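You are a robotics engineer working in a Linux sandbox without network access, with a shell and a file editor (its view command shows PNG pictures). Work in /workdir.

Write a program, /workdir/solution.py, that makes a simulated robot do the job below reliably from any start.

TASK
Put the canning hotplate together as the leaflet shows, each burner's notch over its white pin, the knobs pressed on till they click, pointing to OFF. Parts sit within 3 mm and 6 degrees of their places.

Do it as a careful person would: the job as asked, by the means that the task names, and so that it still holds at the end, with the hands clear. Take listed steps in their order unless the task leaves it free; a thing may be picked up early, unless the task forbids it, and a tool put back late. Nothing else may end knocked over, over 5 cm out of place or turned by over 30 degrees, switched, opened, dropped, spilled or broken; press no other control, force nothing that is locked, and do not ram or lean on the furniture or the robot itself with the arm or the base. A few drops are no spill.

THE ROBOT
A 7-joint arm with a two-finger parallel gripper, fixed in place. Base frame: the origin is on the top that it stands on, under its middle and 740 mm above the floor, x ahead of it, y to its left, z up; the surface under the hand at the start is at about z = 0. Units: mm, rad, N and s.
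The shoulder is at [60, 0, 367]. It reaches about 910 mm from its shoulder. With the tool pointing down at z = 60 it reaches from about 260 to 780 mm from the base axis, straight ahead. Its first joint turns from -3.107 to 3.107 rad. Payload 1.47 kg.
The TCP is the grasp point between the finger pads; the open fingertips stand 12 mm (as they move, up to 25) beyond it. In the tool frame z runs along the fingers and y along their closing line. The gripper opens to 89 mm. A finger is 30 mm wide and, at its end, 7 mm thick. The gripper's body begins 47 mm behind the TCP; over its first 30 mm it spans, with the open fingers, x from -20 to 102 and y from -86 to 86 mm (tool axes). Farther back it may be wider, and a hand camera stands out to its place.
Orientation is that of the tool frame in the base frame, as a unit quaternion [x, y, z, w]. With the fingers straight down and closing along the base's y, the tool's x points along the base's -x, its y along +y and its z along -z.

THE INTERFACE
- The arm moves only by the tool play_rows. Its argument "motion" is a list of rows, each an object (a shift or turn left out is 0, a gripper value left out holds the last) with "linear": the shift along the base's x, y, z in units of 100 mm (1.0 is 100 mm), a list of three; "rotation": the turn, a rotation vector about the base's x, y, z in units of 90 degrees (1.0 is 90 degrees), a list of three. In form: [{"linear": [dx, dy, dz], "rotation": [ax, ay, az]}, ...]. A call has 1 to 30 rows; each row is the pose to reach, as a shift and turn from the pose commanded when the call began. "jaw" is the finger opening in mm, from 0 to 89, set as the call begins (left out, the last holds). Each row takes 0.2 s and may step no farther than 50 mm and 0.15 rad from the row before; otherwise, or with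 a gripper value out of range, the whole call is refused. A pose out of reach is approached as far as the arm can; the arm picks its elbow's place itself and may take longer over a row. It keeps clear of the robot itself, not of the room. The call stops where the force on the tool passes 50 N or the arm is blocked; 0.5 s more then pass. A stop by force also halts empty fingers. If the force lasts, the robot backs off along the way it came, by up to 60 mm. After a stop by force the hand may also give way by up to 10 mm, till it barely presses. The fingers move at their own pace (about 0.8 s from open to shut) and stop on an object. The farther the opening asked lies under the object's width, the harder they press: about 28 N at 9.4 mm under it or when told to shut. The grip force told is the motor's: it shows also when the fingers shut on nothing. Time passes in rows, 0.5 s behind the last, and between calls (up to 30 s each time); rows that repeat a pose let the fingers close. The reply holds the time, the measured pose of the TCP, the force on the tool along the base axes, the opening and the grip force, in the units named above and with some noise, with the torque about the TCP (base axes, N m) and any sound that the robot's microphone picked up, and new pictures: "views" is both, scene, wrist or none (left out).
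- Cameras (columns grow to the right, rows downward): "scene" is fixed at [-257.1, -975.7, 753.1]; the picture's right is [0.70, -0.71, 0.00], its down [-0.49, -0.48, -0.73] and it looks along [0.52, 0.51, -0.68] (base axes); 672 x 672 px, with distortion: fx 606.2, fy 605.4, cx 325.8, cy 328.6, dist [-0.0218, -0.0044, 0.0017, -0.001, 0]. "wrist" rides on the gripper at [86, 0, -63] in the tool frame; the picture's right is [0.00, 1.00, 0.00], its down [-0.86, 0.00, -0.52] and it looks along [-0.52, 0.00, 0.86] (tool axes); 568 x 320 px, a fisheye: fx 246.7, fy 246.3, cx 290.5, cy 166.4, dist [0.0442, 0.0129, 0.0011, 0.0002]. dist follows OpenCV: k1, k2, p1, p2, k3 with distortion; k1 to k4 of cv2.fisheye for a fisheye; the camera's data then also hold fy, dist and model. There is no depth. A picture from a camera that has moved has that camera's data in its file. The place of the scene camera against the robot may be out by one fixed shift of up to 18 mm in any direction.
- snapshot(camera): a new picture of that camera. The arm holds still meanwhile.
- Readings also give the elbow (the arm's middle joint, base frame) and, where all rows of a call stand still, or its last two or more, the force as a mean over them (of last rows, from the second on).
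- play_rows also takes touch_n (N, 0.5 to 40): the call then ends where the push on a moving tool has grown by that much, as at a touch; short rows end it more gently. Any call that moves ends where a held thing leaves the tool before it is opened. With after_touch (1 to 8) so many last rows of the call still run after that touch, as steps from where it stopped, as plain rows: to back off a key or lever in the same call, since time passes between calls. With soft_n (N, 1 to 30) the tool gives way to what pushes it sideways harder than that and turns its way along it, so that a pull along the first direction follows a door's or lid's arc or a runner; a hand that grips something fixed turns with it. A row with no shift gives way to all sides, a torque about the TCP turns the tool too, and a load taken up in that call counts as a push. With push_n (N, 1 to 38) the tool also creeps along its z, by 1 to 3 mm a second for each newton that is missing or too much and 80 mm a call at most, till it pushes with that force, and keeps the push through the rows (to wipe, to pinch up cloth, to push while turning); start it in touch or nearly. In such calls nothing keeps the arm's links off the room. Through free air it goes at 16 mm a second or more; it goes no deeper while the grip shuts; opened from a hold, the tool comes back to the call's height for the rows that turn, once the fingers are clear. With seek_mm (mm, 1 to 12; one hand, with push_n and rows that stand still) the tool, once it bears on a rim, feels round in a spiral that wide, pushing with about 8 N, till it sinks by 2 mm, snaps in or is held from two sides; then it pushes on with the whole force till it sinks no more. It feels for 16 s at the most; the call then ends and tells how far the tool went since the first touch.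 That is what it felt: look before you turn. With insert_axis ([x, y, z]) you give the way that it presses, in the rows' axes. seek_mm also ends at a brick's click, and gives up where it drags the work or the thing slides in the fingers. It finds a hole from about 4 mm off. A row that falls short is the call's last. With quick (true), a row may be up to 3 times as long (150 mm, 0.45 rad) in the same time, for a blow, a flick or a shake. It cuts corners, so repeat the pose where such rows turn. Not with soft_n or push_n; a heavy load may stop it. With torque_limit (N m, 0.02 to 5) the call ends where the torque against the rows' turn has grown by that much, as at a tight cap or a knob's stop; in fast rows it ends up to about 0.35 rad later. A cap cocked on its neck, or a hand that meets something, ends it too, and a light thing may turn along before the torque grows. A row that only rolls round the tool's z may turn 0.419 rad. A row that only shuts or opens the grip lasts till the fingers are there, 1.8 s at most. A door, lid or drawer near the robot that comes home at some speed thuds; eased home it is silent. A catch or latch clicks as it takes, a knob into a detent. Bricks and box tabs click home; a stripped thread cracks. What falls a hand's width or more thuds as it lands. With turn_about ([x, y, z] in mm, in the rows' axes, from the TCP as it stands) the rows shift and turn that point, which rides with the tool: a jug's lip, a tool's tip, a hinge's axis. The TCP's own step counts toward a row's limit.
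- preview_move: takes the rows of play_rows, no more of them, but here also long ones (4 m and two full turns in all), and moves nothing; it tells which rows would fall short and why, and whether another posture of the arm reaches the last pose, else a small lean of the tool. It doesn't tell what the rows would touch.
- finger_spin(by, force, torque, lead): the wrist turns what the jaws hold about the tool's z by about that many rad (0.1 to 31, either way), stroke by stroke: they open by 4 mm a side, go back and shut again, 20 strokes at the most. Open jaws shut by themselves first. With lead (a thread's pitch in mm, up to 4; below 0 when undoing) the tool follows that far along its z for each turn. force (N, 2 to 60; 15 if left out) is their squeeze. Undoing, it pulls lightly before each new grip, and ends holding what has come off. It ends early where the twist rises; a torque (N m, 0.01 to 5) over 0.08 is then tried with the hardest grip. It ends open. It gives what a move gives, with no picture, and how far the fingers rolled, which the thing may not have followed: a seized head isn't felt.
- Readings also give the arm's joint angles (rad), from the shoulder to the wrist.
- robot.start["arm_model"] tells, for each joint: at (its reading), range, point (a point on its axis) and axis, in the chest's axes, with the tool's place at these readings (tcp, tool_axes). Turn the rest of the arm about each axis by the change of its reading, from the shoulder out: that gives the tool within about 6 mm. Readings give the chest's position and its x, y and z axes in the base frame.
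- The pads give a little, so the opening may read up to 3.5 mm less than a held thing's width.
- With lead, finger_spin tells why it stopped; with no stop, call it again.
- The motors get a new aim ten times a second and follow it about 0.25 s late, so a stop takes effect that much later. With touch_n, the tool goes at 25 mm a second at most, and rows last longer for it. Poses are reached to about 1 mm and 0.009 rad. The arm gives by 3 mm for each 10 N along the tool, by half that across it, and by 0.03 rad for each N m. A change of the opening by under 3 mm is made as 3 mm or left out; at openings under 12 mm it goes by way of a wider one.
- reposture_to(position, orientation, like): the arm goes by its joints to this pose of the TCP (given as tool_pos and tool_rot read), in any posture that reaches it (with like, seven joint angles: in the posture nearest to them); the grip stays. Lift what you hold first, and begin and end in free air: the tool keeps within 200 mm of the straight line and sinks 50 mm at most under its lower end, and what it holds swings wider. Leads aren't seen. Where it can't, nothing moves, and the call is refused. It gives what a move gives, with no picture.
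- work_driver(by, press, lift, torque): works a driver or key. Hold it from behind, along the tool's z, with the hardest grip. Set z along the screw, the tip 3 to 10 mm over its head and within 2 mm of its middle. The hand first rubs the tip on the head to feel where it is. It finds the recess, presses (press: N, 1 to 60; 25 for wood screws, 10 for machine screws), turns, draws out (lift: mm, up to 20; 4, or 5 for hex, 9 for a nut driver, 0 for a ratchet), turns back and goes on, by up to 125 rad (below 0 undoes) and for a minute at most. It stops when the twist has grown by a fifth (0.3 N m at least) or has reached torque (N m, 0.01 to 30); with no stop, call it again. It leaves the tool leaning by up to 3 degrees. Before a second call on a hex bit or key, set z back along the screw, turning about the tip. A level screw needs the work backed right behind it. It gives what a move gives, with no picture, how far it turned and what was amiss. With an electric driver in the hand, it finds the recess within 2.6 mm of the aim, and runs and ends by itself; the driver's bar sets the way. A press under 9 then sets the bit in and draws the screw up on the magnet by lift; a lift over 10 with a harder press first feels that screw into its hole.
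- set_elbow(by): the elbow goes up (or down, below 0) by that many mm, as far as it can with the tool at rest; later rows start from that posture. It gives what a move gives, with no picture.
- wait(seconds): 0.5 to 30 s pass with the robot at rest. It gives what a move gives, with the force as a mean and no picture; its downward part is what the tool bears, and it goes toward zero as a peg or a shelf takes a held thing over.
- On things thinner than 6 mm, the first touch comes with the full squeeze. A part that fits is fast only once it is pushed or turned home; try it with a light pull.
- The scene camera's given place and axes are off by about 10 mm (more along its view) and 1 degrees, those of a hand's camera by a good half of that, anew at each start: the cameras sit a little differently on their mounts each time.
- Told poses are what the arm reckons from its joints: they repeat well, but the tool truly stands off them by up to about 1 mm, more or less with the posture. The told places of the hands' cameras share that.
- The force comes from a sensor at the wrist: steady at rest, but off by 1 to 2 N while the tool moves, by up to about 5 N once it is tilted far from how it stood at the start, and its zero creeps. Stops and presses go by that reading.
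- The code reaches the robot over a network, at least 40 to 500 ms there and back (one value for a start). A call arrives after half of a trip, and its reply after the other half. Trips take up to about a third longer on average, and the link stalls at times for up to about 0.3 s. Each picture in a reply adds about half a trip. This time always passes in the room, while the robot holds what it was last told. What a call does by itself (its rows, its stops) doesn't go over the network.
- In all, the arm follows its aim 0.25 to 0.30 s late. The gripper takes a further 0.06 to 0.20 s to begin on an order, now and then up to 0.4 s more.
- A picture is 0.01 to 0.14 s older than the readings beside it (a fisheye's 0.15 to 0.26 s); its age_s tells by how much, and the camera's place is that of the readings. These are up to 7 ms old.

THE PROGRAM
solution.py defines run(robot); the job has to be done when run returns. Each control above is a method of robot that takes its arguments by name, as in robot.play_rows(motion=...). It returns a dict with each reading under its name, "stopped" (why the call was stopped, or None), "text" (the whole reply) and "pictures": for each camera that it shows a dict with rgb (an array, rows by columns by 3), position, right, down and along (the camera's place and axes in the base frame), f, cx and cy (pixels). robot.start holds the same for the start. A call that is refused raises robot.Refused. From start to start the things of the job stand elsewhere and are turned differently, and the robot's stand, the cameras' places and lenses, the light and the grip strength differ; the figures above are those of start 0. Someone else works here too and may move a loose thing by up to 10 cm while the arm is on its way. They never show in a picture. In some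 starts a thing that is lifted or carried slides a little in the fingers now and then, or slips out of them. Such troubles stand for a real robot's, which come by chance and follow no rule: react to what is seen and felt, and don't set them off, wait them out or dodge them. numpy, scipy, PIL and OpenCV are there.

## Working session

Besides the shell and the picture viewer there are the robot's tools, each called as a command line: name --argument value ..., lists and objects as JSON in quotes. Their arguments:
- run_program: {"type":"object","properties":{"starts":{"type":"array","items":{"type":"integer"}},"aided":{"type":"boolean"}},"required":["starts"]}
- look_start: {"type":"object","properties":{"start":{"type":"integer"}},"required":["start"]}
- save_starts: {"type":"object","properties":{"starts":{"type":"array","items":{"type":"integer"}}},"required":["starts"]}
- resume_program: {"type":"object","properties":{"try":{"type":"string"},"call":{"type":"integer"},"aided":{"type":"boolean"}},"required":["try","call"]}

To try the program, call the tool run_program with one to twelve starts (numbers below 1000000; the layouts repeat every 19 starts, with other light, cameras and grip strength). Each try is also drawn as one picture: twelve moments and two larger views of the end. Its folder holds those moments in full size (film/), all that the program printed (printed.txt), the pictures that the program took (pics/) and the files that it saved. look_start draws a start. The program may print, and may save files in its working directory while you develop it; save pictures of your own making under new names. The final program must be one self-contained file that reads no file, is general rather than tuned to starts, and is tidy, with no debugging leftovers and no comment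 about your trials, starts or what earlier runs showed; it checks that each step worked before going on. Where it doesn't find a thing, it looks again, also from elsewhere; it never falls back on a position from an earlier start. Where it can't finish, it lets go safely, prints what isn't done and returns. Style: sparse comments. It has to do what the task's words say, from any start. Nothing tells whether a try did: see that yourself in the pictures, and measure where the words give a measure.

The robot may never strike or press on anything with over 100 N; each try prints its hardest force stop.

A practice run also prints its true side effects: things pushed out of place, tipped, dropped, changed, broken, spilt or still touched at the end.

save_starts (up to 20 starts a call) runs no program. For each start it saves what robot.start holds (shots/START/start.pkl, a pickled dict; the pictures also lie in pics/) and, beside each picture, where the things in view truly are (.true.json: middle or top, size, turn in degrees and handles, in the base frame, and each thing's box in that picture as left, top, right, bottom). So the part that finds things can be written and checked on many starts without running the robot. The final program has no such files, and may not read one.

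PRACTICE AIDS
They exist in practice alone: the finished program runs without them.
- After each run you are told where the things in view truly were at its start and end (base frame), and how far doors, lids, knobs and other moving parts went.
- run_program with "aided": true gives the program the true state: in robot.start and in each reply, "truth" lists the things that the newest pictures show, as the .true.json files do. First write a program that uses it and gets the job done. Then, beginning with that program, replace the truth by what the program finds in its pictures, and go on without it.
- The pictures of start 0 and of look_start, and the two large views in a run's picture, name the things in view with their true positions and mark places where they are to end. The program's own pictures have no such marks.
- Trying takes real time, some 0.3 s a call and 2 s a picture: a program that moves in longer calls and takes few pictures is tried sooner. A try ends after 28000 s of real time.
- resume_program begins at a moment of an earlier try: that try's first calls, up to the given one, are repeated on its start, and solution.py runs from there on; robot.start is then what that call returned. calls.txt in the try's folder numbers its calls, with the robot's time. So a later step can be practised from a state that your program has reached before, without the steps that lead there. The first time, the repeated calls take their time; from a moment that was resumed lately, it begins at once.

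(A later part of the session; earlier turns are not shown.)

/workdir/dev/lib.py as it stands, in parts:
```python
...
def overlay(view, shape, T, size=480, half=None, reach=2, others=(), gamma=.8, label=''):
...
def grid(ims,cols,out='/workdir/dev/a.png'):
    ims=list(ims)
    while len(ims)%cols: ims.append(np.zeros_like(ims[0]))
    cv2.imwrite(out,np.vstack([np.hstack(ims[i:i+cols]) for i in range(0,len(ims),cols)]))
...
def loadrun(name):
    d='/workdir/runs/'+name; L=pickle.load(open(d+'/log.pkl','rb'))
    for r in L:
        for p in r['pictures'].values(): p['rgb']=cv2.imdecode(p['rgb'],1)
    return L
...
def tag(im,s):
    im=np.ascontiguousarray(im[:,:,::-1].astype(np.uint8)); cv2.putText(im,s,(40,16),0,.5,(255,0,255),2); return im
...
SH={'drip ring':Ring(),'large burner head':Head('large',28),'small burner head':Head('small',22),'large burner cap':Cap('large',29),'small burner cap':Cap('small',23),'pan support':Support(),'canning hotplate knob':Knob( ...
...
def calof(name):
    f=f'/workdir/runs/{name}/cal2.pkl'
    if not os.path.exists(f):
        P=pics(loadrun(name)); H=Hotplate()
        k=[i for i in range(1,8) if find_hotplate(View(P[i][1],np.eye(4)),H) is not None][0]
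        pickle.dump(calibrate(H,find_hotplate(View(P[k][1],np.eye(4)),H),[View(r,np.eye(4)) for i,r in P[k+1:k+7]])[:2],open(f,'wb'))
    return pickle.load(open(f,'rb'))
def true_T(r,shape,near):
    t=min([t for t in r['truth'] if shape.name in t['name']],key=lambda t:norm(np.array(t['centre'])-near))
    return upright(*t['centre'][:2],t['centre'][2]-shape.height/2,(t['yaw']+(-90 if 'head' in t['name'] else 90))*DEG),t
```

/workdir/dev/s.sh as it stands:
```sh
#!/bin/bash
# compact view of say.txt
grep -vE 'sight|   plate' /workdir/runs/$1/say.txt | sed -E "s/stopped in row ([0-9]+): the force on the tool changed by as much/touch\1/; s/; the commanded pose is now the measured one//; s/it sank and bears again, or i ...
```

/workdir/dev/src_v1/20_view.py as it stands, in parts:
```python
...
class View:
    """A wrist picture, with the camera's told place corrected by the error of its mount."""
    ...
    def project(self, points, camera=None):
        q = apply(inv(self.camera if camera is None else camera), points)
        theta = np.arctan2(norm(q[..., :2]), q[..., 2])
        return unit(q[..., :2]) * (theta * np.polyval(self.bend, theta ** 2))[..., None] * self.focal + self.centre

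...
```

resume_program --try "runs/020_start25" --call 207 --aided true

```text
start 25: the program ran to its end; ended at 419 s after 15 calls; force stops 0; side effects: stove knob is still touched; picture: runs/021_start25/film.png
truly, at the start (base frame, mm): canning hotplate middle [283.0, -341.0, 40.0], turned -89.0 degrees; drip ring middle [187.0, 55.0, 16.0], turned -90.0 degrees; large burner head middle [285.0, -580.0, 19.0], turned -125.0 degrees; large burner cap middle [380.0, -80.0, 16.0], turned -90.0 degrees; pan support middle [385.0, 110.0, 28.0], turned -24.0 degrees; drip ring middle [165.0, -748.0, 16.0], turned -180.0 degrees; small burner head middle [257.0, -99.0, 19.0], turned 9.0 degrees; small burner cap middle [380.0, -580.0, 16.0], turned -90.0 degrees; pan support middle [348.0, -713.0, 32.0], turned -90.0 degrees; canning hotplate knob middle [180.0, -80.0, 21.0], turned -50.0 degrees; canning hotplate knob middle [198.0, -592.0, 21.0], turned 71.0 degrees; canning hotplate leaflet middle [530.0, -330.0, 133.0], turned -90.0 degrees; burner board middle [275.0, 5.0, 4.0], turned -90.0 degrees
truly, at the end (base frame, mm): canning hotplate middle [283.0, -341.0, 40.0], turned -89.0 degrees; drip ring middle [302.0, -255.0, 66.0], turned -149.0 degrees; large burner head middle [303.0, -255.0, 71.0], turned -90.0 degrees; large burner cap middle [302.0, -254.0, 84.0], turned -119.0 degrees; pan support middle [303.0, -255.0, 82.0], turned -89.0 degrees; drip ring middle [305.0, -427.0, 66.0], turned -163.0 degrees; small burner head middle [305.0, -426.0, 71.0], turned -90.0 degrees; small burner cap middle [305.0, -426.0, 84.0], turned -89.0 degrees; pan support middle [305.0, -427.0, 82.0], turned -90.0 degrees; canning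 hotplate knob middle [191.0, -256.0, 73.0], turned -89.0 degrees; canning hotplate knob middle [194.0, -428.0, 73.0], turned -89.0 degrees; second burner board middle [275.0, -665.0, 4.0], turned -90.0 degrees; canning hotplate leaflet middle [530.0, -330.0, 133.0], turned -90.0 degrees
1 [ 0.2 -0.1  0. ] [0.8, 1.2, 3.4] [-0.03, 0.08, 0.0] 0 None
2 [ 0.2 -0.1 -0.1] [0.2, 3.5, 8.2] [0.0, 0.1, 0.0] 0 None
3 [ 0.2  0.  -0.1] [0.1, 2.8, 9.4] [-0.01, 0.12, 0.01] 0 None
4 [ 0.3  0.  -0.1] [-0.2, 3.6, 11.7] [0.04, 0.12, 0.01] 0 None
5 [ 0.3  0.  -0.1] [-0.4, 2.9, 13.1] [0.04, 0.13, 0.0] 0 None
6 [ 0.3  0.  -0.1] [-0.7, 3.9, 15.4] [0.07, 0.14, 0.0] 0 None
7 [ 0.3  0.1 -0.1] [-0.9, 3.2, 16.8] [0.08, 0.13, 0.0] 0 None
8 [ 0.3  0.  -0.2] [-1.4, 5.0, 21.4] [0.15, 0.17, 0.0] 0 None
9 [ 0.3  0.1 -0.2] [-1.6, 4.5, 22.8] [0.13, 0.18, 0.0] 0 None
10 [ 0.2  0.2 -0.2] [-0.4, 3.6, 23.8] [0.12, 0.14, 0.0] 0 None
11 [ 0.2  0.2 -0.3] [-0.7, 4.4, 25.9] [0.15, 0.14, 0.0] 0 None
12 [ 0.2  0.3 -0.3] [-0.7, 3.8, 27.4] [0.12, 0.15, 0.0] 0 None
13 [ 0.2  0.2 -0.3] [-1.1, 4.7, 29.5] [0.12, 0.15, 0.0] 0 None
14 [ 0.1  0.2 -0.5] [-1.6, 5.0, 33.1] [0.13, 0.13, 0.0] 0 None
15 [ 0.   0.6 -1.3] [0.0, 4.3, 32.7] [0.07, 0.18, -0.02] 1 None
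```

```bash
cd /workdir; for r in $(ls -d runs/01[68]* runs/020*); do n=$(basename $r); dev/s.sh $n 200 | awk -v n=$n '/plan /{p=$4" "$5" "$6; pl=$0} /hand m/{h=$0} /down gap/{ if (p !~ /knob/ && $5>1.8) {sub(/.*ERR/,"ERR",h); print n, p, "gap", $5, h}} /seek gap/{print "      seek", $5, $NF, $(NF-1)}'; done; for r in $(ls -d runs/01[68]* runs/020*); do grep -h "take " $r/say.txt | grep -v knob| sed -E 's/.*take ([a-z ]+)\[.*tilt ([0-9.]+) m ([0-9.]+).*ERR (.*)/\1 \2 \3 \4/' | awk -v n=$(basename $r) '{ if ($0 ~ /(ring|head|cap|support) +[0-9.]+ 0\.[0-7]/) print n, $0}'; done
```

```text
018_start15 drip ring cost gap 2.6 ERR [-0.9 -0.5 0.4] tilt 3
      seek 2.6 sank'] 5:
018_start16 large burner cap gap 4.9 ERR [0. -0.9 0.9] tilt 1
      seek 0.4 sank'] 5:
018_start9 pan support cost gap 4.6 ERR [0.1 -1.4 -2.1] tilt 0 yaw -0.0
      seek 0.2 -0.9]'] 0.3,
020_start24 large burner head gap 7.0 ERR [-1.3 0.9 -0.7] tilt 1 yaw 0.4
      seek -1.8 sank'] 5:
020_start30 small burner head gap 6.3 ERR [-1.3 -0.6 -0.8] tilt 5 yaw -2.0
      seek -3.1 tool'] the
020_start31 large burner head gap 6.7 ERR [0.7 -1. -0.1] tilt 2 yaw -0.5
      seek -1.6 sank'] 5:
020_start31 small burner head gap 7.4 ERR [0.7 -1.2 -0.3] tilt 1 yaw -0.4
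      seek -2.8 -2.5]'] -0.4,
020_start32 large burner cap gap 3.8 ERR [0.5 -1.5 0.8] tilt 0
      seek -0.3 sank'] 5:
020_start37 pan support cost gap 3.1 ERR [-0.1 0.3 -1.] tilt 0 yaw 0.4
      seek 1.0 -1.2]'] -0.4,
018_start14 drip ring  9.7 0.59 [-1.1 -0.3 -2.5] tilt 0
018_start9 small burner head  0.5 0.75 [ 1.2 -0.5 -1.7] tilt 0 yaw 0.0
018_start9 large burner cap  2.7 0.00 [ 80.7 -26.7   0.9] tilt 0
020_start21 drip ring  1.0 0.67 [ 0.2  0.1 -0.8] tilt 0
020_start21 drip ring  0.5 0.77 [-1.  -0.5 -0.5] tilt 0
020_start21 pan support  3.4 0.79 [ 0.3 -0.7 -0.4] tilt 4 yaw 0.3
020_start24 drip ring  6.7 0.55 [-1.7 -0.  -3.5] tilt 0
020_start25 drip ring  0.4 0.77 [-0.3 -0.4 -0.3] tilt 0
020_start30 small burner head  7.0 0.59 [-0.2 -2.   0.4] tilt 0 yaw -1.1
020_start30 small burner head  2.1 0.55 [-0.1 -2.7 -3.5] tilt 47 yaw 12.0
020_start30 small burner head  2.1 0.59 [ 1.1 -3.1 -1. ] tilt 39 yaw -2.4
020_start30 small burner head  9.0 0.52 [ 2.3 -3.2 -1. ] tilt 45 yaw -3.1
020_start32 drip ring  0.8 0.78 [-0.5 -0.7  0.4] tilt 0
020_start32 large burner cap  0.6 0.00 [ 84.7 -22.1  -0. ] tilt 0
020_start37 drip ring  0.4 0.79 [ 0.2 -0.3  0.4] tilt 0
020_start37 small burner cap  3.2 0.00 [100.3  -6.2   0.7] tilt 0
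```

```bash
cd /workdir/dev; grep -E "small burner head" ../runs/020_start30/say.txt | head -6 | cut -c1-170; cat > x4.py <<'E'
from lib import *
n='020_start30'; L=loadrun(n); plate,mount=calof(n); sh=SH['small burner head']
ims=[]
for i in (85,88,96,101,103,105):
    v=View(L[i],mount); T,t=true_T(L[i],sh,np.array([300,-300,50]))
    if i>90: 
        c=v.project(np.array(t['centre'],float)); k=400/130; A=np.array([[k,0,200-k*c[0]],[0,k,200-k*c[1]]]); ims.append(tag(cv2.warpAffine(v.image,A,(400,400),flags=cv2.INTER_CUBIC).clip(0,255),str(i)))
    else: ims.append(overlay(v,sh,T,400,label=str(i)))
grid(ims,3)
E
python3 x4.py
```

```text
[19 t40]    sight small burner head [ 267.9 -590.6   -0.2] tilt 1 m 0.70 n 1 ERR [ -43.2 -477.6   -8.2] tilt 0 yaw -136.3
[83 t187]    sight small burner head [ 310.8 -116.6    0.3] tilt 1 m 0.73 n 1 ERR [-0.2 -3.3 -7.7] tilt 0 yaw 2.4
[85 t193]    sight small burner head [ 310.8 -116.     8.9] tilt 6 m 0.84 n 2 ERR [-0.1 -1.8  0.9] tilt 0 yaw -0.0
[85 t193] plan small burner head cost 1.7 = 0.5 + 0.5 + 0.6 rolls 117 61 lean 0
[88 t199] take small burner head [ 310.5 -116.3    8.4] tilt 7.0 m 0.59 n 3 moved [ 0.2 -0.3 -0.5 -0.8 -0.5 -1. ] ERR [-0.2 -2.   0.4] tilt 0 yaw -1.1
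[101 t234] sits small burner head m 0.12 [  2.5  -1.9  -0.   -0.3   3.2 -37.8] ERR [ -5.  -10.1 -12.6] tilt 47 yaw -54.2
```

View /workdir/dev/a.png

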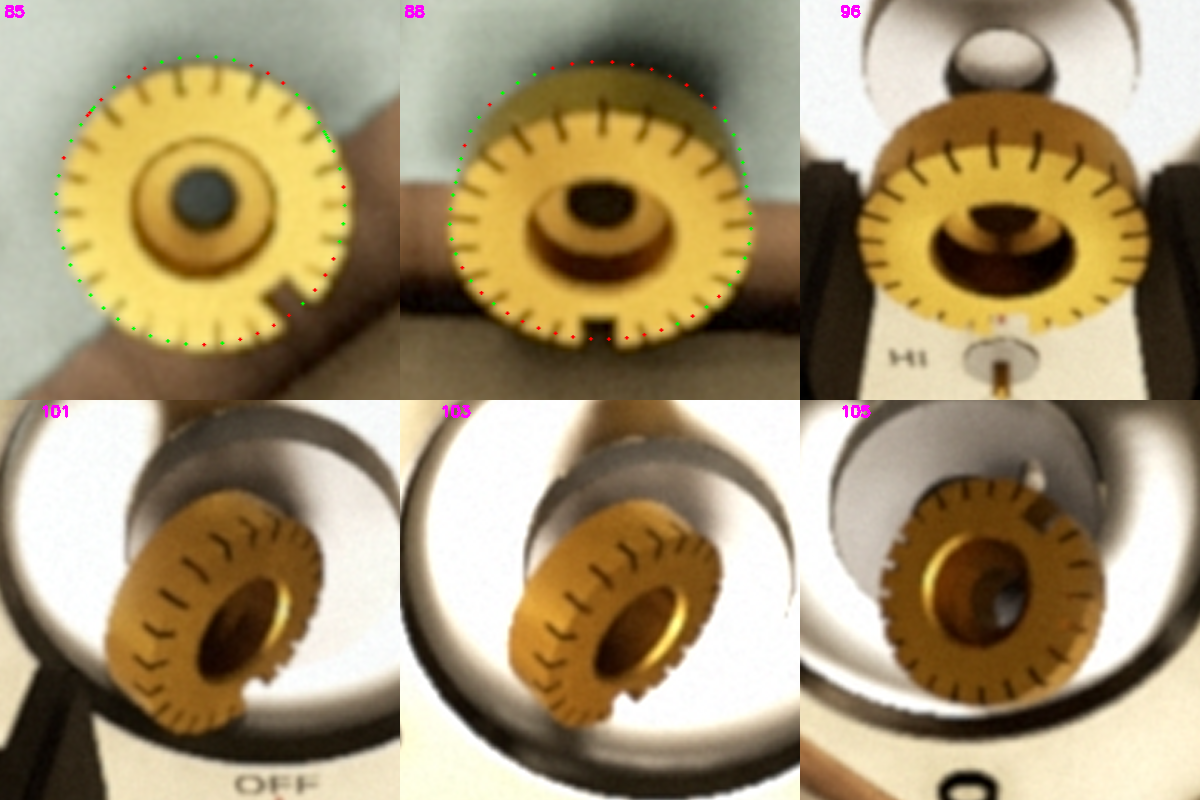

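```bash
cd /workdir; ls; ls src dev runs; wc -l src/*; cat dev/build.sh
```

```text
__pycache__
dev
pics
runs
shots
solution.py
src
start0
dev:
a.png
b.png
ba1.py
base.py
base2.py
base3.py
base4.py
build.sh
c.png
cal17.pkl
cam.py
crop.py
e1.py
e2.py
e3.py
e4.py
e5.py
e6.py
e7.py
fing.py
kin.py
lib.py
log.py
m0.png
m12.png
m18.png
m6.png
mm.py
mont.py
prof.py
s.sh
sh.py
src_v1
t1.py
t10.py
t11.py
t12.py
t13.py
t14.py
t2.py
t3.py
t4.py
t5.py
t6.py
t7.py
t8.py
t9.py
w0.png
w1.png
x1.py
x2.py
x3.py
x4.py
z.png
z2.png

runs:
002_start0
003_start17
004_start17
005_start17
006_start17
007_start17
008_start17
009_start0
009_start13
009_start4
010_start1
010_start12
010_start14
010_start15
010_start18
010_start22
010_start29
010_start8
011_start0
011_start17
012_start0
012_start17
013_start17
014_start17
015_start0
015_start17
015_start4
015_start8
016_start0
016_start1
016_start14
016_start15
016_start4
016_start8
017_start14
018_start14
018_start15
018_start16
018_start9
019_start14
020_start21
020_start22
020_start24
020_start25
020_start26
020_start29
020_start30
020_start31
020_start32
020_start37
021_start25

src:
00_head.py
10_geom.py
20_view.py
25_room.py
30_parts.py
40_arm.py
50_find.py
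60_job.py
   14 src/00_head.py
   90 src/10_geom.py
  206 src/20_view.py
   61 src/25_room.py
  277 src/30_parts.py
  182 src/40_arm.py
   56 src/50_find.py
  434 src/60_job.py
 1320 total
#!/bin/bash
cd /workdir
if [ "$1" = final ]; then cat src/*.py | grep -v '# DEV$' > solution.py; else cat src/*.py dev/log.py > solution.py; fi
python3 -m py_compile solution.py && wc -l solution.py
```

```bash
cd /workdir; cat src/00_head.py src/10_geom.py src/20_view.py src/25_room.py src/30_parts.py
```

```text
"""Assembles the canning hotplate: drip rings, burner heads, caps, pan supports, knobs."""
from collections import namedtuple
from contextlib import suppress
from functools import cache, cached_property
from itertools import pairwise, product

import cv2
import numpy as np
from scipy.ndimage import median_filter, uniform_filter1d
from scipy.spatial import ConvexHull
from scipy.spatial.transform import Rotation

UP = np.array([0., 0., 1.])
DEG = np.pi / 180


# ---------------------------------------------------------------- poses

def rot(vector):
    return Rotation.from_rotvec(vector).as_matrix()


def rotvec(T):
    return Rotation.from_matrix(T[..., :3, :3]).as_rotvec()


def pose(position=(0, 0, 0), turn=(0, 0, 0)):
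    T = np.eye(4)
    T[:3, :3], T[:3, 3] = rot(turn), position
    return T


def upright(x, y, z, yaw=0.):
    return pose((x, y, z), (0, 0, yaw))


def spun(yaw):
    return upright(0, 0, 0, yaw)


def inv(T):
    return np.linalg.inv(T)


def apply(T, points):
    return np.asarray(points, float) @ T[:3, :3].T + T[:3, 3]


def raised(T, height):
    return pose(UP * height) @ T


def nudged(T, step):
    return T @ pose(step[:3], step[3:6])


def offset(T, other):
    D = inv(T) @ other
    return np.r_[D[:3, 3], rotvec(D)]


def norm(v):
    return np.linalg.norm(v, axis=-1)


def unit(v):
    return v / (norm(v)[..., None] + 1e-12)


def distance(A, B):
    return norm(A[:3, 3] - B[:3, 3])


def angle(A, B):
    return norm(offset(A, B)[3:])


def wrap(a, period=2 * np.pi):
    return (a + period / 2) % period - period / 2


def heading(T):
    return np.arctan2(T[1, 0] - T[0, 1], T[0, 0] + T[1, 1])


def tilt(T):
    return np.arccos(np.clip(T[2, 2], -1, 1))


def around(angles, radius=1., z=0.):
    return np.stack(np.broadcast_arrays(radius * np.cos(angles), radius * np.sin(angles), z), -1)


def circle(radius, z, count):
    return around(np.arange(count) * 2 * np.pi / count, radius, z)


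def fingertip(width):
    """How far the fingertips stand beyond the TCP: the fingers swing on an arc."""
    return np.sqrt(55 ** 2 - ((width - 18) / 2) ** 2) - 30


def tool_pose(reply):
    return pose(reply["tool_pos"], Rotation.from_quat(reply["tool_rot"]).as_rotvec())


# ---------------------------------------------------------------- pictures

class Solid:
    """A convex body: its faces, and points along its edges with the two faces that meet there."""

    def __init__(self, corners, spacing=3.):
        self.corners = corners = np.asarray(corners, float)
        hull = ConvexHull(corners)
        self.planes = np.unique(hull.equations.round(4), axis=0)
        normals, samples = hull.equations[:, :3], []
        for i, k in product(range(len(normals)), range(3)):
            j = hull.neighbors[i, k]
            if j > i and normals[i] @ normals[j] < 0.9999:
                a, b = corners[np.delete(hull.simplices[i], k)]
                count = max(1, round(norm(b - a) / spacing))
                samples += [(a + (b - a) * (n + .5) / count, b - a, normals[i], normals[j]) for n in range(count)]
        self.points, self.tangents, self.left, self.right = np.array(samples).transpose(1, 0, 2)

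    def outline(self, eye):
        sight = eye - self.points
        keep = ((self.left * sight).sum(1) > 0) != ((self.right * sight).sum(1) > 0)
        outward = unit(np.cross(self.tangents[keep], sight[keep]))
        sign = np.sign((outward * (self.left + self.right)[keep]).sum(1))
        return self.points[keep], outward * sign[:, None]

    def entry(self, eye, points, margin=0.):
        """Where the sight lines enter the body: 1 is at the point, infinity is never."""
        rate = (points - eye) @ self.planes[:, :3].T
        t = (margin - self.planes[:, :3] @ eye - self.planes[:, 3]) / np.where(rate == 0, 1e-9, rate)
        enter, leave = np.where(rate < 0, t, 0).max(1), np.where(rate >= 0, t, np.inf).min(1)
        return np.where(enter < leave, enter, np.inf)


def block(xs, ys, zs, spacing=3.):
    return Solid(list(product(xs, ys, zs)), spacing)


def lathe(profile, at=(0, 0, 0), sides=48):
    return Solid(np.vstack([circle(r / np.cos(np.pi / sides), z, sides) for r, z in profile]) + at)


def finger_boxes(width):
    """Extents along x, y and z, in the tool frame, of the parts of both fingers."""
    tip = fingertip(width)
    parts = ((15, 0, 7, -18, 0), (15, 0, 12, -42, -18), (17, 4, 26, -62, -38), (17, 4, 40, -75, -55))
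    return [((-x, x), (side * (width / 2 + inner), side * (width / 2 + outer)), (tip + back, tip + front))
            for x, inner, outer, back, front in parts for side in (-1, 1)]


class View:
    """A wrist picture, with the camera's told place corrected by the error of its mount."""

    def __init__(self, reply, mount):
        picture = reply["pictures"]["wrist"]
        self.image = picture["rgb"].astype(np.float32)
        axes = np.array([picture["right"], picture["down"], picture["along"]]).T
        self.told = pose(picture["position"], rotvec(axes))
        self.camera = self.told @ mount
        self.focal = np.array([picture["f"], picture["fy"]])
        self.centre = np.array([picture["cx"], picture["cy"]])
        self.bend = np.r_[1, picture["dist"]][::-1]
        self.tool = tool_pose(reply)
        self.fingers = [block(*box, spacing=99) for box in finger_boxes(reply["width"])]

    @property
    def eye(self):
        return self.camera[:3, 3]

    def project(self, points, camera=None):
        q = apply(inv(self.camera if camera is None else camera), points)
        theta = np.arctan2(norm(q[..., :2]), q[..., 2])
        return unit(q[..., :2]) * (theta * np.polyval(self.bend, theta ** 2))[..., None] * self.focal + self.centre

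    def colours(self, pixels):
        grid = pixels.astype(np.float32)
        return np.maximum(cv2.remap(self.image, grid, None, cv2.INTER_CUBIC, borderMode=cv2.BORDER_REPLICATE), 0)

    def framed(self, pixels, border=4):
        size = np.array(self.image.shape[1::-1])
        inside = ((pixels > border) & (pixels < size - 1 - border)).all(-1)
        return inside & (norm((pixels - self.centre) / self.focal) < 1.08)

    def shows(self, points, others=()):
        """Which points lie in the picture, clear of the fingers and not behind the other things."""
        seen = self.framed(self.project(points))
        for solids, T, depth in [(self.fingers, self.tool, 9.)] + list(others):
            eye, local = apply(inv(T), self.eye), apply(inv(T), points)
            for solid in solids:
                seen &= solid.entry(eye, local, 1.) > depth
        return seen

    def flat(self, height, middle, half, step):
        """The picture laid out on a level plane: the points, their colours and which of them are seen."""
        grid = np.arange(-half, half + step / 2, step)
        points = np.stack(np.meshgrid(middle[0] + grid, middle[1] + grid, [height], indexing="ij"), -1)[:, :, 0]
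        pixels = self.project(points)
        free = np.ones(self.image.shape[:2], np.float32)
        for solid in self.fingers:
            corners = self.project(apply(self.tool, np.vstack([solid.corners, solid.points])))
            cv2.fillConvexPoly(free, cv2.convexHull(corners.astype(np.int32)), 0)
        free = cv2.remap(cv2.erode(free, np.ones((5, 5))), pixels.astype(np.float32), None, cv2.INTER_NEAREST)
        return points, self.colours(pixels), self.framed(pixels, 2) & (free > 0)


def darkness(rgb):
    return -np.log(rgb.mean(-1) + 25)


def redness(rgb):
    return np.log((rgb[..., 0] + 15) / (rgb[..., 1] + 15))


def yellowness(rgb):
    return 2 * (rgb[..., 1] - rgb[..., 2]) / (rgb[..., 1] + rgb[..., 2] + 30)


def find_edges(view, shape, T, reach, others=()):
    """For the shape's edge points in sight: the nearest fitting edge in the picture, across each."""
    points, outward, toned = shape.edges(apply(inv(T), view.eye))
    seen = view.shows(apply(T, points), others)
    points, outward, toned = points[seen], outward[seen], toned[seen]
    if not len(points):
        return points, np.zeros((0, 2)), np.zeros(0), np.zeros(0)
    pixels = view.project(apply(T, points))
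    normals = unit(view.project(apply(T, points + outward)) - pixels)
    steps = np.arange(-reach - 2, reach + 2.1, .5)
    colours = view.colours(pixels[:, None] + normals[:, None] * steps[:, None])
    light = colours ** 2.2  # the lens blurs in linear light
    slope = norm(light[:, 4:] - light[:, :-4])
    before, middle, after = slope[:, 1:-3], slope[:, 2:-2], slope[:, 3:-1]
    contrast = norm(colours[:, 7:-1] - colours[:, 1:-7])
    strength = contrast / (contrast + 50) * ((middle >= before) & (middle > after) & (contrast > 15))
    if shape.tone:
        tone = shape.tone(colours)
        strength *= np.where(toned[:, None], np.clip((tone[:, :-8] - tone[:, 8:]) / .5, 0, 1), 1)
    best = np.arange(len(points)), np.argmax(strength * np.exp(-.5 * (steps[4:-4] / reach) ** 2), 1)
    fine = (before - after)[best] / np.minimum((before - 2 * middle + after)[best], -1e-6) / 4
    gap = steps[4:-4][best[1]] + np.clip(fine, -.5, .5)
    return points, normals, (pixels * normals).sum(1) + gap, np.minimum(strength[best] / .5, 1)


def misfit(view, T, found, camera=None):
    points, normals, levels, _ = found
    return (view.project(apply(T, points), camera) * normals).sum(1) - levels


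def descend(residuals, weights, sigma, x, scale):
    """Reweighted Gauss-Newton steps on edge residuals (px), with a prior of sigma round x = 0."""
    for _ in range(3):
        r = residuals(x)
        J = np.array([residuals(x + h) - r for h in np.eye(len(x)) * 1e-4]).T / 1e-4
        w = weights / (1 + (r / scale) ** 2) ** 2
        x = x - np.linalg.solve(J.T * w @ J + np.diag(sigma ** -2), J.T @ (w * r) + x / sigma ** 2)
    return x


def fit(shape, T, views, slack, reaches=(8, 5, 3, 2, 2), others=(), anchor=None):
    """Moves the shape onto its edges in the views. Returns its pose and the share of its edges that match.

    slack tells by how much (mm and degrees) it may be off from T, along and about the anchor's axes."""
    anchor = T if anchor is None else anchor
    rest, sigma = inv(anchor) @ T, np.r_[slack[:3], np.multiply(slack[3:], DEG), .3]
    x, match = np.zeros(7), 0.
    for reach in reaches:
        found = [find_edges(view, shape, T, reach, others) for view in views]
        strength = np.concatenate([f[3] for f in found])
        if len(strength) < 6:
            return anchor @ rest, 0.

        def residuals(x):  # x[6] is the blur that makes a thing look larger or smaller
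            return np.concatenate([misfit(view, nudged(anchor, x) @ rest, f) for view, f in zip(views, found)]) + x[6]

        weights = np.concatenate([f[3] * min(3, 150 / max(len(f[3]), 1)) for f in found])
        x = descend(residuals, weights, sigma, x, .6 * reach)
        T = nudged(anchor, x) @ rest
        match = np.mean((np.abs(residuals(x)) < 1.2) & (strength > .3))
    return T, match


def polar_grid(reach, step):
    grid = np.arange(-int(reach / step), int(reach / step) + 1) * step
    return grid[:, None] + 1j * grid


def mean_over(values, inner, outer, step, harmonic=0):
    """At each point, the mean of the values over a ring round it."""
    grid = polar_grid(outer, step)
    kernel = (np.abs(grid) >= inner) & (np.abs(grid) <= outer)
    kernel = kernel / kernel.sum() * np.exp(-1j * harmonic * np.angle(grid))
    total = cv2.filter2D(values.real.astype(np.float32), -1, kernel.real)
    return total - cv2.filter2D(values.imag.astype(np.float32), -1, kernel.imag) if harmonic else total


def roundness(colours, radius, step):
    """At each point, how well the edges round it follow a circle of that radius."""
    gradient = cv2.Sobel(colours, -1, 0, 1) + 1j * cv2.Sobel(colours, -1, 1, 0)
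    squares = (gradient ** 2).sum(-1)
    return mean_over(squares / (np.abs(squares) + 50 ** 2), radius - 2, radius + 2, step, 2)


def peaks(score, threshold, apart, most):
    score = score.astype(np.float32)
    top = (score > threshold) & (score == cv2.dilate(score, np.ones((2 * apart + 1,) * 2)))
    return sorted(map(tuple, np.argwhere(top)), key=lambda at: -score[at])[:most]


# ---------------------------------------------------------------- room to move

def box(T, xs, ys, zs):
    low, high = np.sort([xs, ys, zs]).T
    return inv(T @ pose((low + high) / 2)), (high - low) / 2, None


def post(T, radius, zs, bore=None):
    bore = -radius if bore is None else bore
    half = np.array([radius - bore, radius, zs[1] - zs[0]]) / 2
    return inv(T @ pose(UP * np.mean(zs))), half, (radius + bore) / 2


def gaps_to(obstacle, points):
    T, half, radius = obstacle
    gaps = np.abs(apply(T, points))
    if radius is not None:
        gaps[..., 0], gaps[..., 1] = np.abs(norm(gaps[..., :2]) - radius), 0
    gaps -= half
    return norm(np.maximum(gaps, 0)) + np.minimum(gaps.max(-1), 0)


def clearance(frames, points, obstacles, enough=40.):
    """For each frame, the least distance from the obstacles of the points that ride with it."""
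    frames = np.asarray(frames)
    least = np.full(len(frames), enough)
    for group in (points[norm(points) < 75], points[norm(points) >= 75]):
        if len(group):
            middle = group.mean(0)
            middles, size = frames[:, :3, :3] @ middle + frames[:, :3, 3], norm(group - middle).max()
            world = group @ frames[:, :3, :3].transpose(0, 2, 1) + frames[:, None, :3, 3]
            for obstacle in obstacles:
                near = gaps_to(obstacle, middles) < size + least
                least[near] = np.minimum(least[near], gaps_to(obstacle, world[near]).min(1))
    return least


def skin(extents, spacing):
    """Points on the faces of a box."""
    axes = [np.linspace(a, b, int(abs(b - a) / spacing) + 2) for a, b in extents]
    points = np.array(list(product(*axes)))
    return points[(np.abs(points[:, :, None] - np.array(extents)) < 1e-6).any((1, 2))]


@cache
def hand_points(*widths):
    """The fingers at these openings, and with some room to spare the camera, the gripper and the wrist."""
    body = [((20, 108), (-36, 36), (-104, -41)), ((-42, 42), (-58, 58), (-150, -66)),
            ((-52, 52), (-52, 52), (-290, -150))]
    fingers = [skin(extents, 6 if i < 4 else 12) for width in widths for i, extents in enumerate(finger_boxes(width))]
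    return np.vstack(fingers + [skin(extents, 26) for extents in body])


def hand(yaw, lean=0.):
    """Fingers down and the camera on the side of yaw, leaning so that the fingers point to that side."""
    return spun(yaw) @ pose(turn=(0, -lean, 0)) @ pose(turn=(np.pi, 0, 0))


STAND = [box(np.eye(4), (-150, 136), (-130, 200), (55, 100)), post(upright(60, 0, 0), 70, (100, 450))]


# ---------------------------------------------------------------- the things

STEP = 1.5  # mm to a cell of a picture laid out flat
Grip = namedtuple("Grip", "entry held cost")  # the tool in the part's frame, before and after the fingers shut


class Shape:
    """A thing with its origin under its middle: convex solids, a tone that sets it off, and marks on it."""
    tone, solids = None, ()

    def marks(self, eye):
        return []

    def edges(self, eye):
        groups = []
        for solid in self.solids if self.tone else ():
            points, outward = solid.outline(eye)
            free = np.ones(len(points), bool)
            for other, step in product(self.solids, (.2, 1.5)):
                if other is not solid:
                    free &= np.isinf(other.entry(eye, points + outward * step))
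            groups.append((points[free], outward[free], np.ones(free.sum(), bool)))
        for points, tangents in self.marks(eye):
            groups.append((points, unit(np.cross(tangents, eye - points)), np.zeros(len(points), bool)))
        return [np.concatenate(column) for column in zip(*groups)]


class Hotplate(Shape):
    """Origin on its top, midway between the burners; x points to its back. It is known by its grommets."""
    tone = staticmethod(darkness)
    HEIGHT, PITCH = 58, 64.5
    seats = np.array([[0, 86., 0], [0, -86., 0]])
    stems = seats + (-111, 0, 0)

    def __init__(self):
        corners = [(x, y, 0) for x, y in product((-self.PITCH, self.PITCH), repeat=2)]
        self.grommets = np.vstack([seat + corners for seat in self.seats])
        self.solids = [lathe([(9.4, 0), (8.4, 5)], at, 24) for at in self.grommets]
        self.bosses = [lathe([(28.5, 0), (28.5, 12)], at, 16) for at in self.seats]

    def bulk(self, T):
        """Its body and what stands on it, the table under it and the leaflet behind it."""
        things = [box(T, (-145, 85), (-180, 180), (-self.HEIGHT, 0)),
                  box(T, (-2000, 2000), (-2000, 2000), (-400, -self.HEIGHT)),
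                  box(T @ pose((122, 0, -self.HEIGHT), (0, 20 * DEG, 0)), (0, 60), (-242, 242), (0, 285))]
        for places, radius, height in ((self.seats, 28.5, 12), (self.stems, 3, 14), (self.grommets, 9, 5)):
            things += [post(T @ pose(at), radius, (0, height)) for at in places]
        return things


class Part(Shape):
    """width: between the pads. drop: how far over its place it is clear of it. symmetry: equal ways round.
    sag: how much lower it may come to hang in the fingers."""
    name, radius, height, width, drop, symmetry, sag = "", 0, 0, 0, 0, 1, 8
    tilt_slack, yaw_slack, least_score = 2, .01, .6

    def bulk(self, T):
        return [post(T, self.radius, (0, self.height))]

    def in_the_way(self):
        """What of it the fingers must not touch."""
        return []

    def grip(self, at, yaw, lean, depth, cost=0., slant=(0, 0, 0)):
        """The pads shut on the point, with their tips that far beyond it. Coming at a slant, they tip the part."""
        held = hand(yaw, lean * DEG) @ pose(UP * (depth - fingertip(self.width)))
        return Grip(pose(at, np.multiply(slant, DEG)) @ held, pose(at) @ held, cost + (lean / 25) ** 2)

    @cached_property
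    def grips(self):
        grips = self.possible_grips()
        floor = box(np.eye(4), (-200, 200), (-200, 200), (-20, 0))
        room = clearance([g.held for g in grips], hand_points(self.width), self.in_the_way() + [floor])
        return [g for g, spare in zip(grips, room) if spare > 1.4]

    @cached_property
    def points(self):
        return np.vstack([solid.points[::3] for solid in self.solids])

    def guesses(self, view, level, middle, half):
        """Poses at which it may stand on that level, the likeliest first."""
        points, colours, seen = view.flat(level + self.sighted_at, middle, half + 1.5 * self.radius, STEP)
        score, yaw = self.likeness(colours, seen)
        yaw = np.broadcast_to(yaw, seen.shape)
        return [upright(*points[at][:2], level, yaw[at]) for at in peaks(score * seen, self.least_score, 12, 3)]

    def likeness(self, colours, seen):
        tone, r = self.tone(colours), self.radius
        contrast = mean_over(tone, 0, r - 2, STEP) - mean_over(tone, r + 4, r + 10, STEP)
        hue = mean_over(self.coloured(colours), .5 * r, r - 2, STEP)
        return np.clip(contrast / .4, 0, 1) * hue * (.3 + roundness(colours, r, STEP)), 0.

    def colour_share(self, T, view):
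        points = apply(T, self.face)
        return np.mean(self.coloured(view.colours(view.project(points[None]))) & view.shows(points))

    def settle(self, T, views, slack=None, **options):
        """Its pose near T, and how well the views bear it out."""
        slack = (8, 8, 2, self.tilt_slack, self.tilt_slack, 8) if slack is None else slack
        return fit(self, T, views, (*slack[:5], min(slack[5], self.yaw_slack)), **options)

    def agreement(self, T, view, others=()):
        return fit(self, T, [view], (.1,) * 6, (2,), others)[1]

    def first_fit(self, guess, view, others):
        return self.settle(guess, [view], others=others)


class Ring(Part):
    name, radius, height, width, drop, symmetry = "drip ring", 58, 16, 5, 21, 24
    tilt_slack, least_score = 1, .52

    def __init__(self):
        self.solids = [lathe([(31, 0), (58, 5.5), (58, 16)])]
        self.sighted_at, self.face = 16, circle(44, 4, 24)

    def marks(self, eye):
        hole = circle(30.9, 1, 72)
        hole = hole[norm((hole + (eye - hole) * 15 / (eye[2] - 1))[:, :2]) < 54]
        return [(points, np.cross(UP, points)) for points in (circle(56.4, 16, 60), circle(57.9, 16, 60), hole)]

    def coloured(self, rgb):
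        return np.abs(redness(rgb)) < .33

    def likeness(self, colours, seen):
        return roundness(colours, 56.5, STEP), 0.

    def bulk(self, T):
        return [post(T, 58, (0, 5)), post(T, 58, (0, 16), 55)]

    def possible_grips(self):
        return [self.grip((56, 0, 12), yaw * DEG, lean, 4 - abs(lean) / 4, abs(lean) / 10 + slant / 8, (0, slant, 0))
                for yaw, lean, slant in product((-90, 90), (-8, 0, 8), (0, 6, 13, 20))]


class Head(Part):
    """Its notch lies along x, midway between two of the flame slots, which are 15 degrees apart."""
    tone = staticmethod(yellowness)
    height, drop = 22, 10

    def __init__(self, size, radius):
        self.name, self.radius, self.width = size + " burner head", radius, 2 * radius
        self.solids = [lathe([(radius, 10), (radius, 22)]), lathe([(9.8, 0), (9.8, 10)], sides=24)]
        self.sighted_at, self.face = 17, circle(.75 * radius, 22, 25)

    def coloured(self, rgb):
        return (yellowness(rgb) > .3) & (redness(rgb) < .6)

    def bulk(self, T):
        """Slimmer than it is: the fingers that bring its cap end right beside it."""
        return [post(T, self.radius - 4, (0, self.height - 2))]

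    def possible_grips(self):
        return [self.grip((0, 0, 16), yaw * DEG, lean, depth, (2.5 - depth) / 4 + .4 * abs(np.sin(yaw * DEG)))
                for yaw, lean, depth in product(range(0, 360, 15), (-24, -12, 0, 12, 24), (2.5, .5, -1.5))
                if abs(wrap(yaw, 180)) <= 60]

    def notch(self, T, views):
        """The turn from T to the notch, set right by the slots, and how clearly the notch shows."""
        angles = np.arange(360) * DEG
        band = apply(T, around(angles, self.radius - np.arange(1.3, 4, .5)[:, None], self.height))
        gaps, slots, weight = np.zeros(360), 0., np.full(360, .3)
        for view in views:
            seen = view.shows(band[2]) / (norm(view.eye - T[:3, 3]) / 150) ** 2
            tones = np.log(view.colours(view.project(band)).mean(0) + 30)
            change = tones - median_filter(tones, (45, 1), mode="wrap")
            gaps += seen * median_filter(norm(change), int(5 / self.radius / DEG), mode="wrap")
            slots += (seen * np.clip(change[:, 0], -.3, .3)) @ np.exp(24j * angles)
            weight += seen
        gaps = uniform_filter1d(gaps / weight, int(5 / self.radius / DEG), mode="wrap")
        best = angles[np.argmax(gaps)]
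        rival = gaps[np.abs(wrap(angles - best)) > 25 * DEG].max()
        return wrap(best + wrap(np.angle(slots) / 24 - best, 15 * DEG)), gaps.max() / (rival + .02)

    def settle(self, T, views, slack=None, **options):
        T, match = super().settle(T, views, slack, **options)
        turn, clarity = self.notch(T, views)
        if slack is not None and (clarity < 1.5 or abs(turn) < 7 * DEG):
            turn = wrap(turn, 15 * DEG) * min(1, slack[5] / 3)
        return T @ spun(turn), match


class Cap(Part):
    tone = staticmethod(darkness)
    height, drop, symmetry = 16, 6, 24

    def __init__(self, size, radius):
        self.name, self.radius, self.width = size + " burner cap", radius, 2 * radius
        self.solids = [lathe([(radius, 6), (radius, 13.6), (radius * .6, 15.3), (1, 16)]),
                       lathe([(11, 0), (11, 6)], sides=24)]
        self.sighted_at, self.face = 10, circle(.7 * radius, 15, 24)

    def marks(self, eye):
        crease = circle(self.radius, 13.6, 32)
        crease = crease[crease[:, :2] @ eye[:2] > self.radius * (self.radius + .4 * eye[2])]
        return [(crease, np.cross(UP, crease))]

    def coloured(self, rgb):
        return (np.ptp(rgb, axis=-1) < 20 + .2 * rgb.mean(-1)) & (rgb.mean(-1) < 150)

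    def possible_grips(self):
        return [self.grip((0, 0, 9.7), 0, lean, 3.2 - abs(lean) / 7) for lean in (-24, -12, 0, 12, 24)]


class Support(Part):
    tone = staticmethod(darkness)
    name, radius, height, width, drop, symmetry, sag = "pan support", 96, 48, 5.8, 5, 4, 50
    tilt_slack, yaw_slack, least_score = 5, 8, .4
    coloured = Cap.coloured

    def __init__(self):
        p = Hotplate.PITCH
        quarter = [block((p - 3.45, p + 3.45), (-p - 3.45, p + 3.45), (31, 38.9)),
                   lathe([(2.5, 0), (4, 1.3), (4, 31)], (p, p, 0), 16), block((34.2, 68), (-2.75, 2.75), (36.8, 48))]
        self.solids = [Solid(apply(spun(k * np.pi / 2), s.corners), 4) for s in quarter for k in range(4)]
        self.sighted_at = 35
        self.face = np.array([apply(spun(k * np.pi / 2), (p, y, 35)) for k in range(4) for y in range(-60, 61, 12)])

    def likeness(self, colours, seen):
        thin = cv2.morphologyEx(darkness(colours), cv2.MORPH_TOPHAT, np.ones((13, 13)))
        thin = (np.minimum(thin, .6) / .6 * seen).astype(np.float32)
        yaws, scores = np.arange(0, 90, 2) * DEG, []
        for yaw in yaws:
            grid = polar_grid(105, STEP) * np.exp(-1j * yaw)
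            beside = np.abs(np.maximum(np.abs(grid.real), np.abs(grid.imag)) - Hotplate.PITCH)
            bars, gaps = beside < 2.5, (beside > 10) & (beside < 13)
            scores.append(cv2.filter2D(thin, -1, bars / bars.sum() - gaps / gaps.sum()))
        return np.max(scores, 0), yaws[np.argmax(scores, 0)]

    def bulk(self, T):
        return [box(T, *zip(s.corners.min(0), s.corners.max(0))) for s in self.solids]

    def in_the_way(self):
        return self.bulk(np.eye(4))[:8]

    def possible_grips(self):
        return [self.grip((r, 0, 42.5), yaw, lean, depth, (r - 44) / 10 + (7 - depth) / 6)
                for r, yaw, lean, depth in product((40, 44, 48), (0, np.pi), range(-40, 41, 10), (7, 3, 0))]


class Knob(Part):
    """Its white stripe lies along x."""
    tone = staticmethod(redness)
    name, radius, height, width, drop = "knob", 17, 26, 11.8, 12
    tilt_slack, yaw_slack, least_score = 10, 20, .4

    def __init__(self):
        fin = [(sx * x, sy * y, z) for sx, sy in product((-1, 1), repeat=2)
               for x, y, z in ((15.8, 5.7, 4), (15.8, 5.7, 24.7), (14.5, 4.4, 26.2))]
        self.solids = [lathe([(17, 0), (17, 4.5), (14, 8.2)]), Solid(fin, 2)]
        self.sighted_at, self.face = 10, circle(11, 8, 24)
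        self.stripe = np.arange(4, 14.1, 1.5)[:, None] * (1, 0, 0) + UP * 26.2

    def coloured(self, rgb):
        return redness(rgb) > .55

    def marks(self, eye):
        return [(self.stripe + (0, y, 0), self.stripe * (1, 0, 0)) for y in (-1.5, 1.5)]

    def in_the_way(self):
        return [post(np.eye(4), 17, (0, 5)), post(np.eye(4), 14.5, (0, 8.2))]

    def possible_grips(self):
        return [self.grip((0, 0, 19), yaw, lean, depth, (8.5 - depth) / 8 + .4 * abs(slant), (slant, 0, 0))
                for yaw, lean, depth, slant in product((0, np.pi), range(-32, 33, 8), (8.5, 6.5, 4.5, 2.5, .5),
                                                       (-10, -5, 0, 5, 10))]

    def whiteness(self, T, view):
        ends = apply(T, [self.stripe, self.stripe * (-1, 1, 1)])
        return np.diff(redness(view.colours(view.project(ends))).mean(1))[0]

    def first_fit(self, guess, view, others):
        """Tries the fin all ways round; the stripe tells which end is which."""
        fits = [self.settle(guess @ spun(k * np.pi / 4), [view], reaches=(6, 4, 2), others=others) for k in range(8)]
        return self.settle(max(fits, key=lambda f: f[1] + self.whiteness(f[0], view))[0], [view], others=others)
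```

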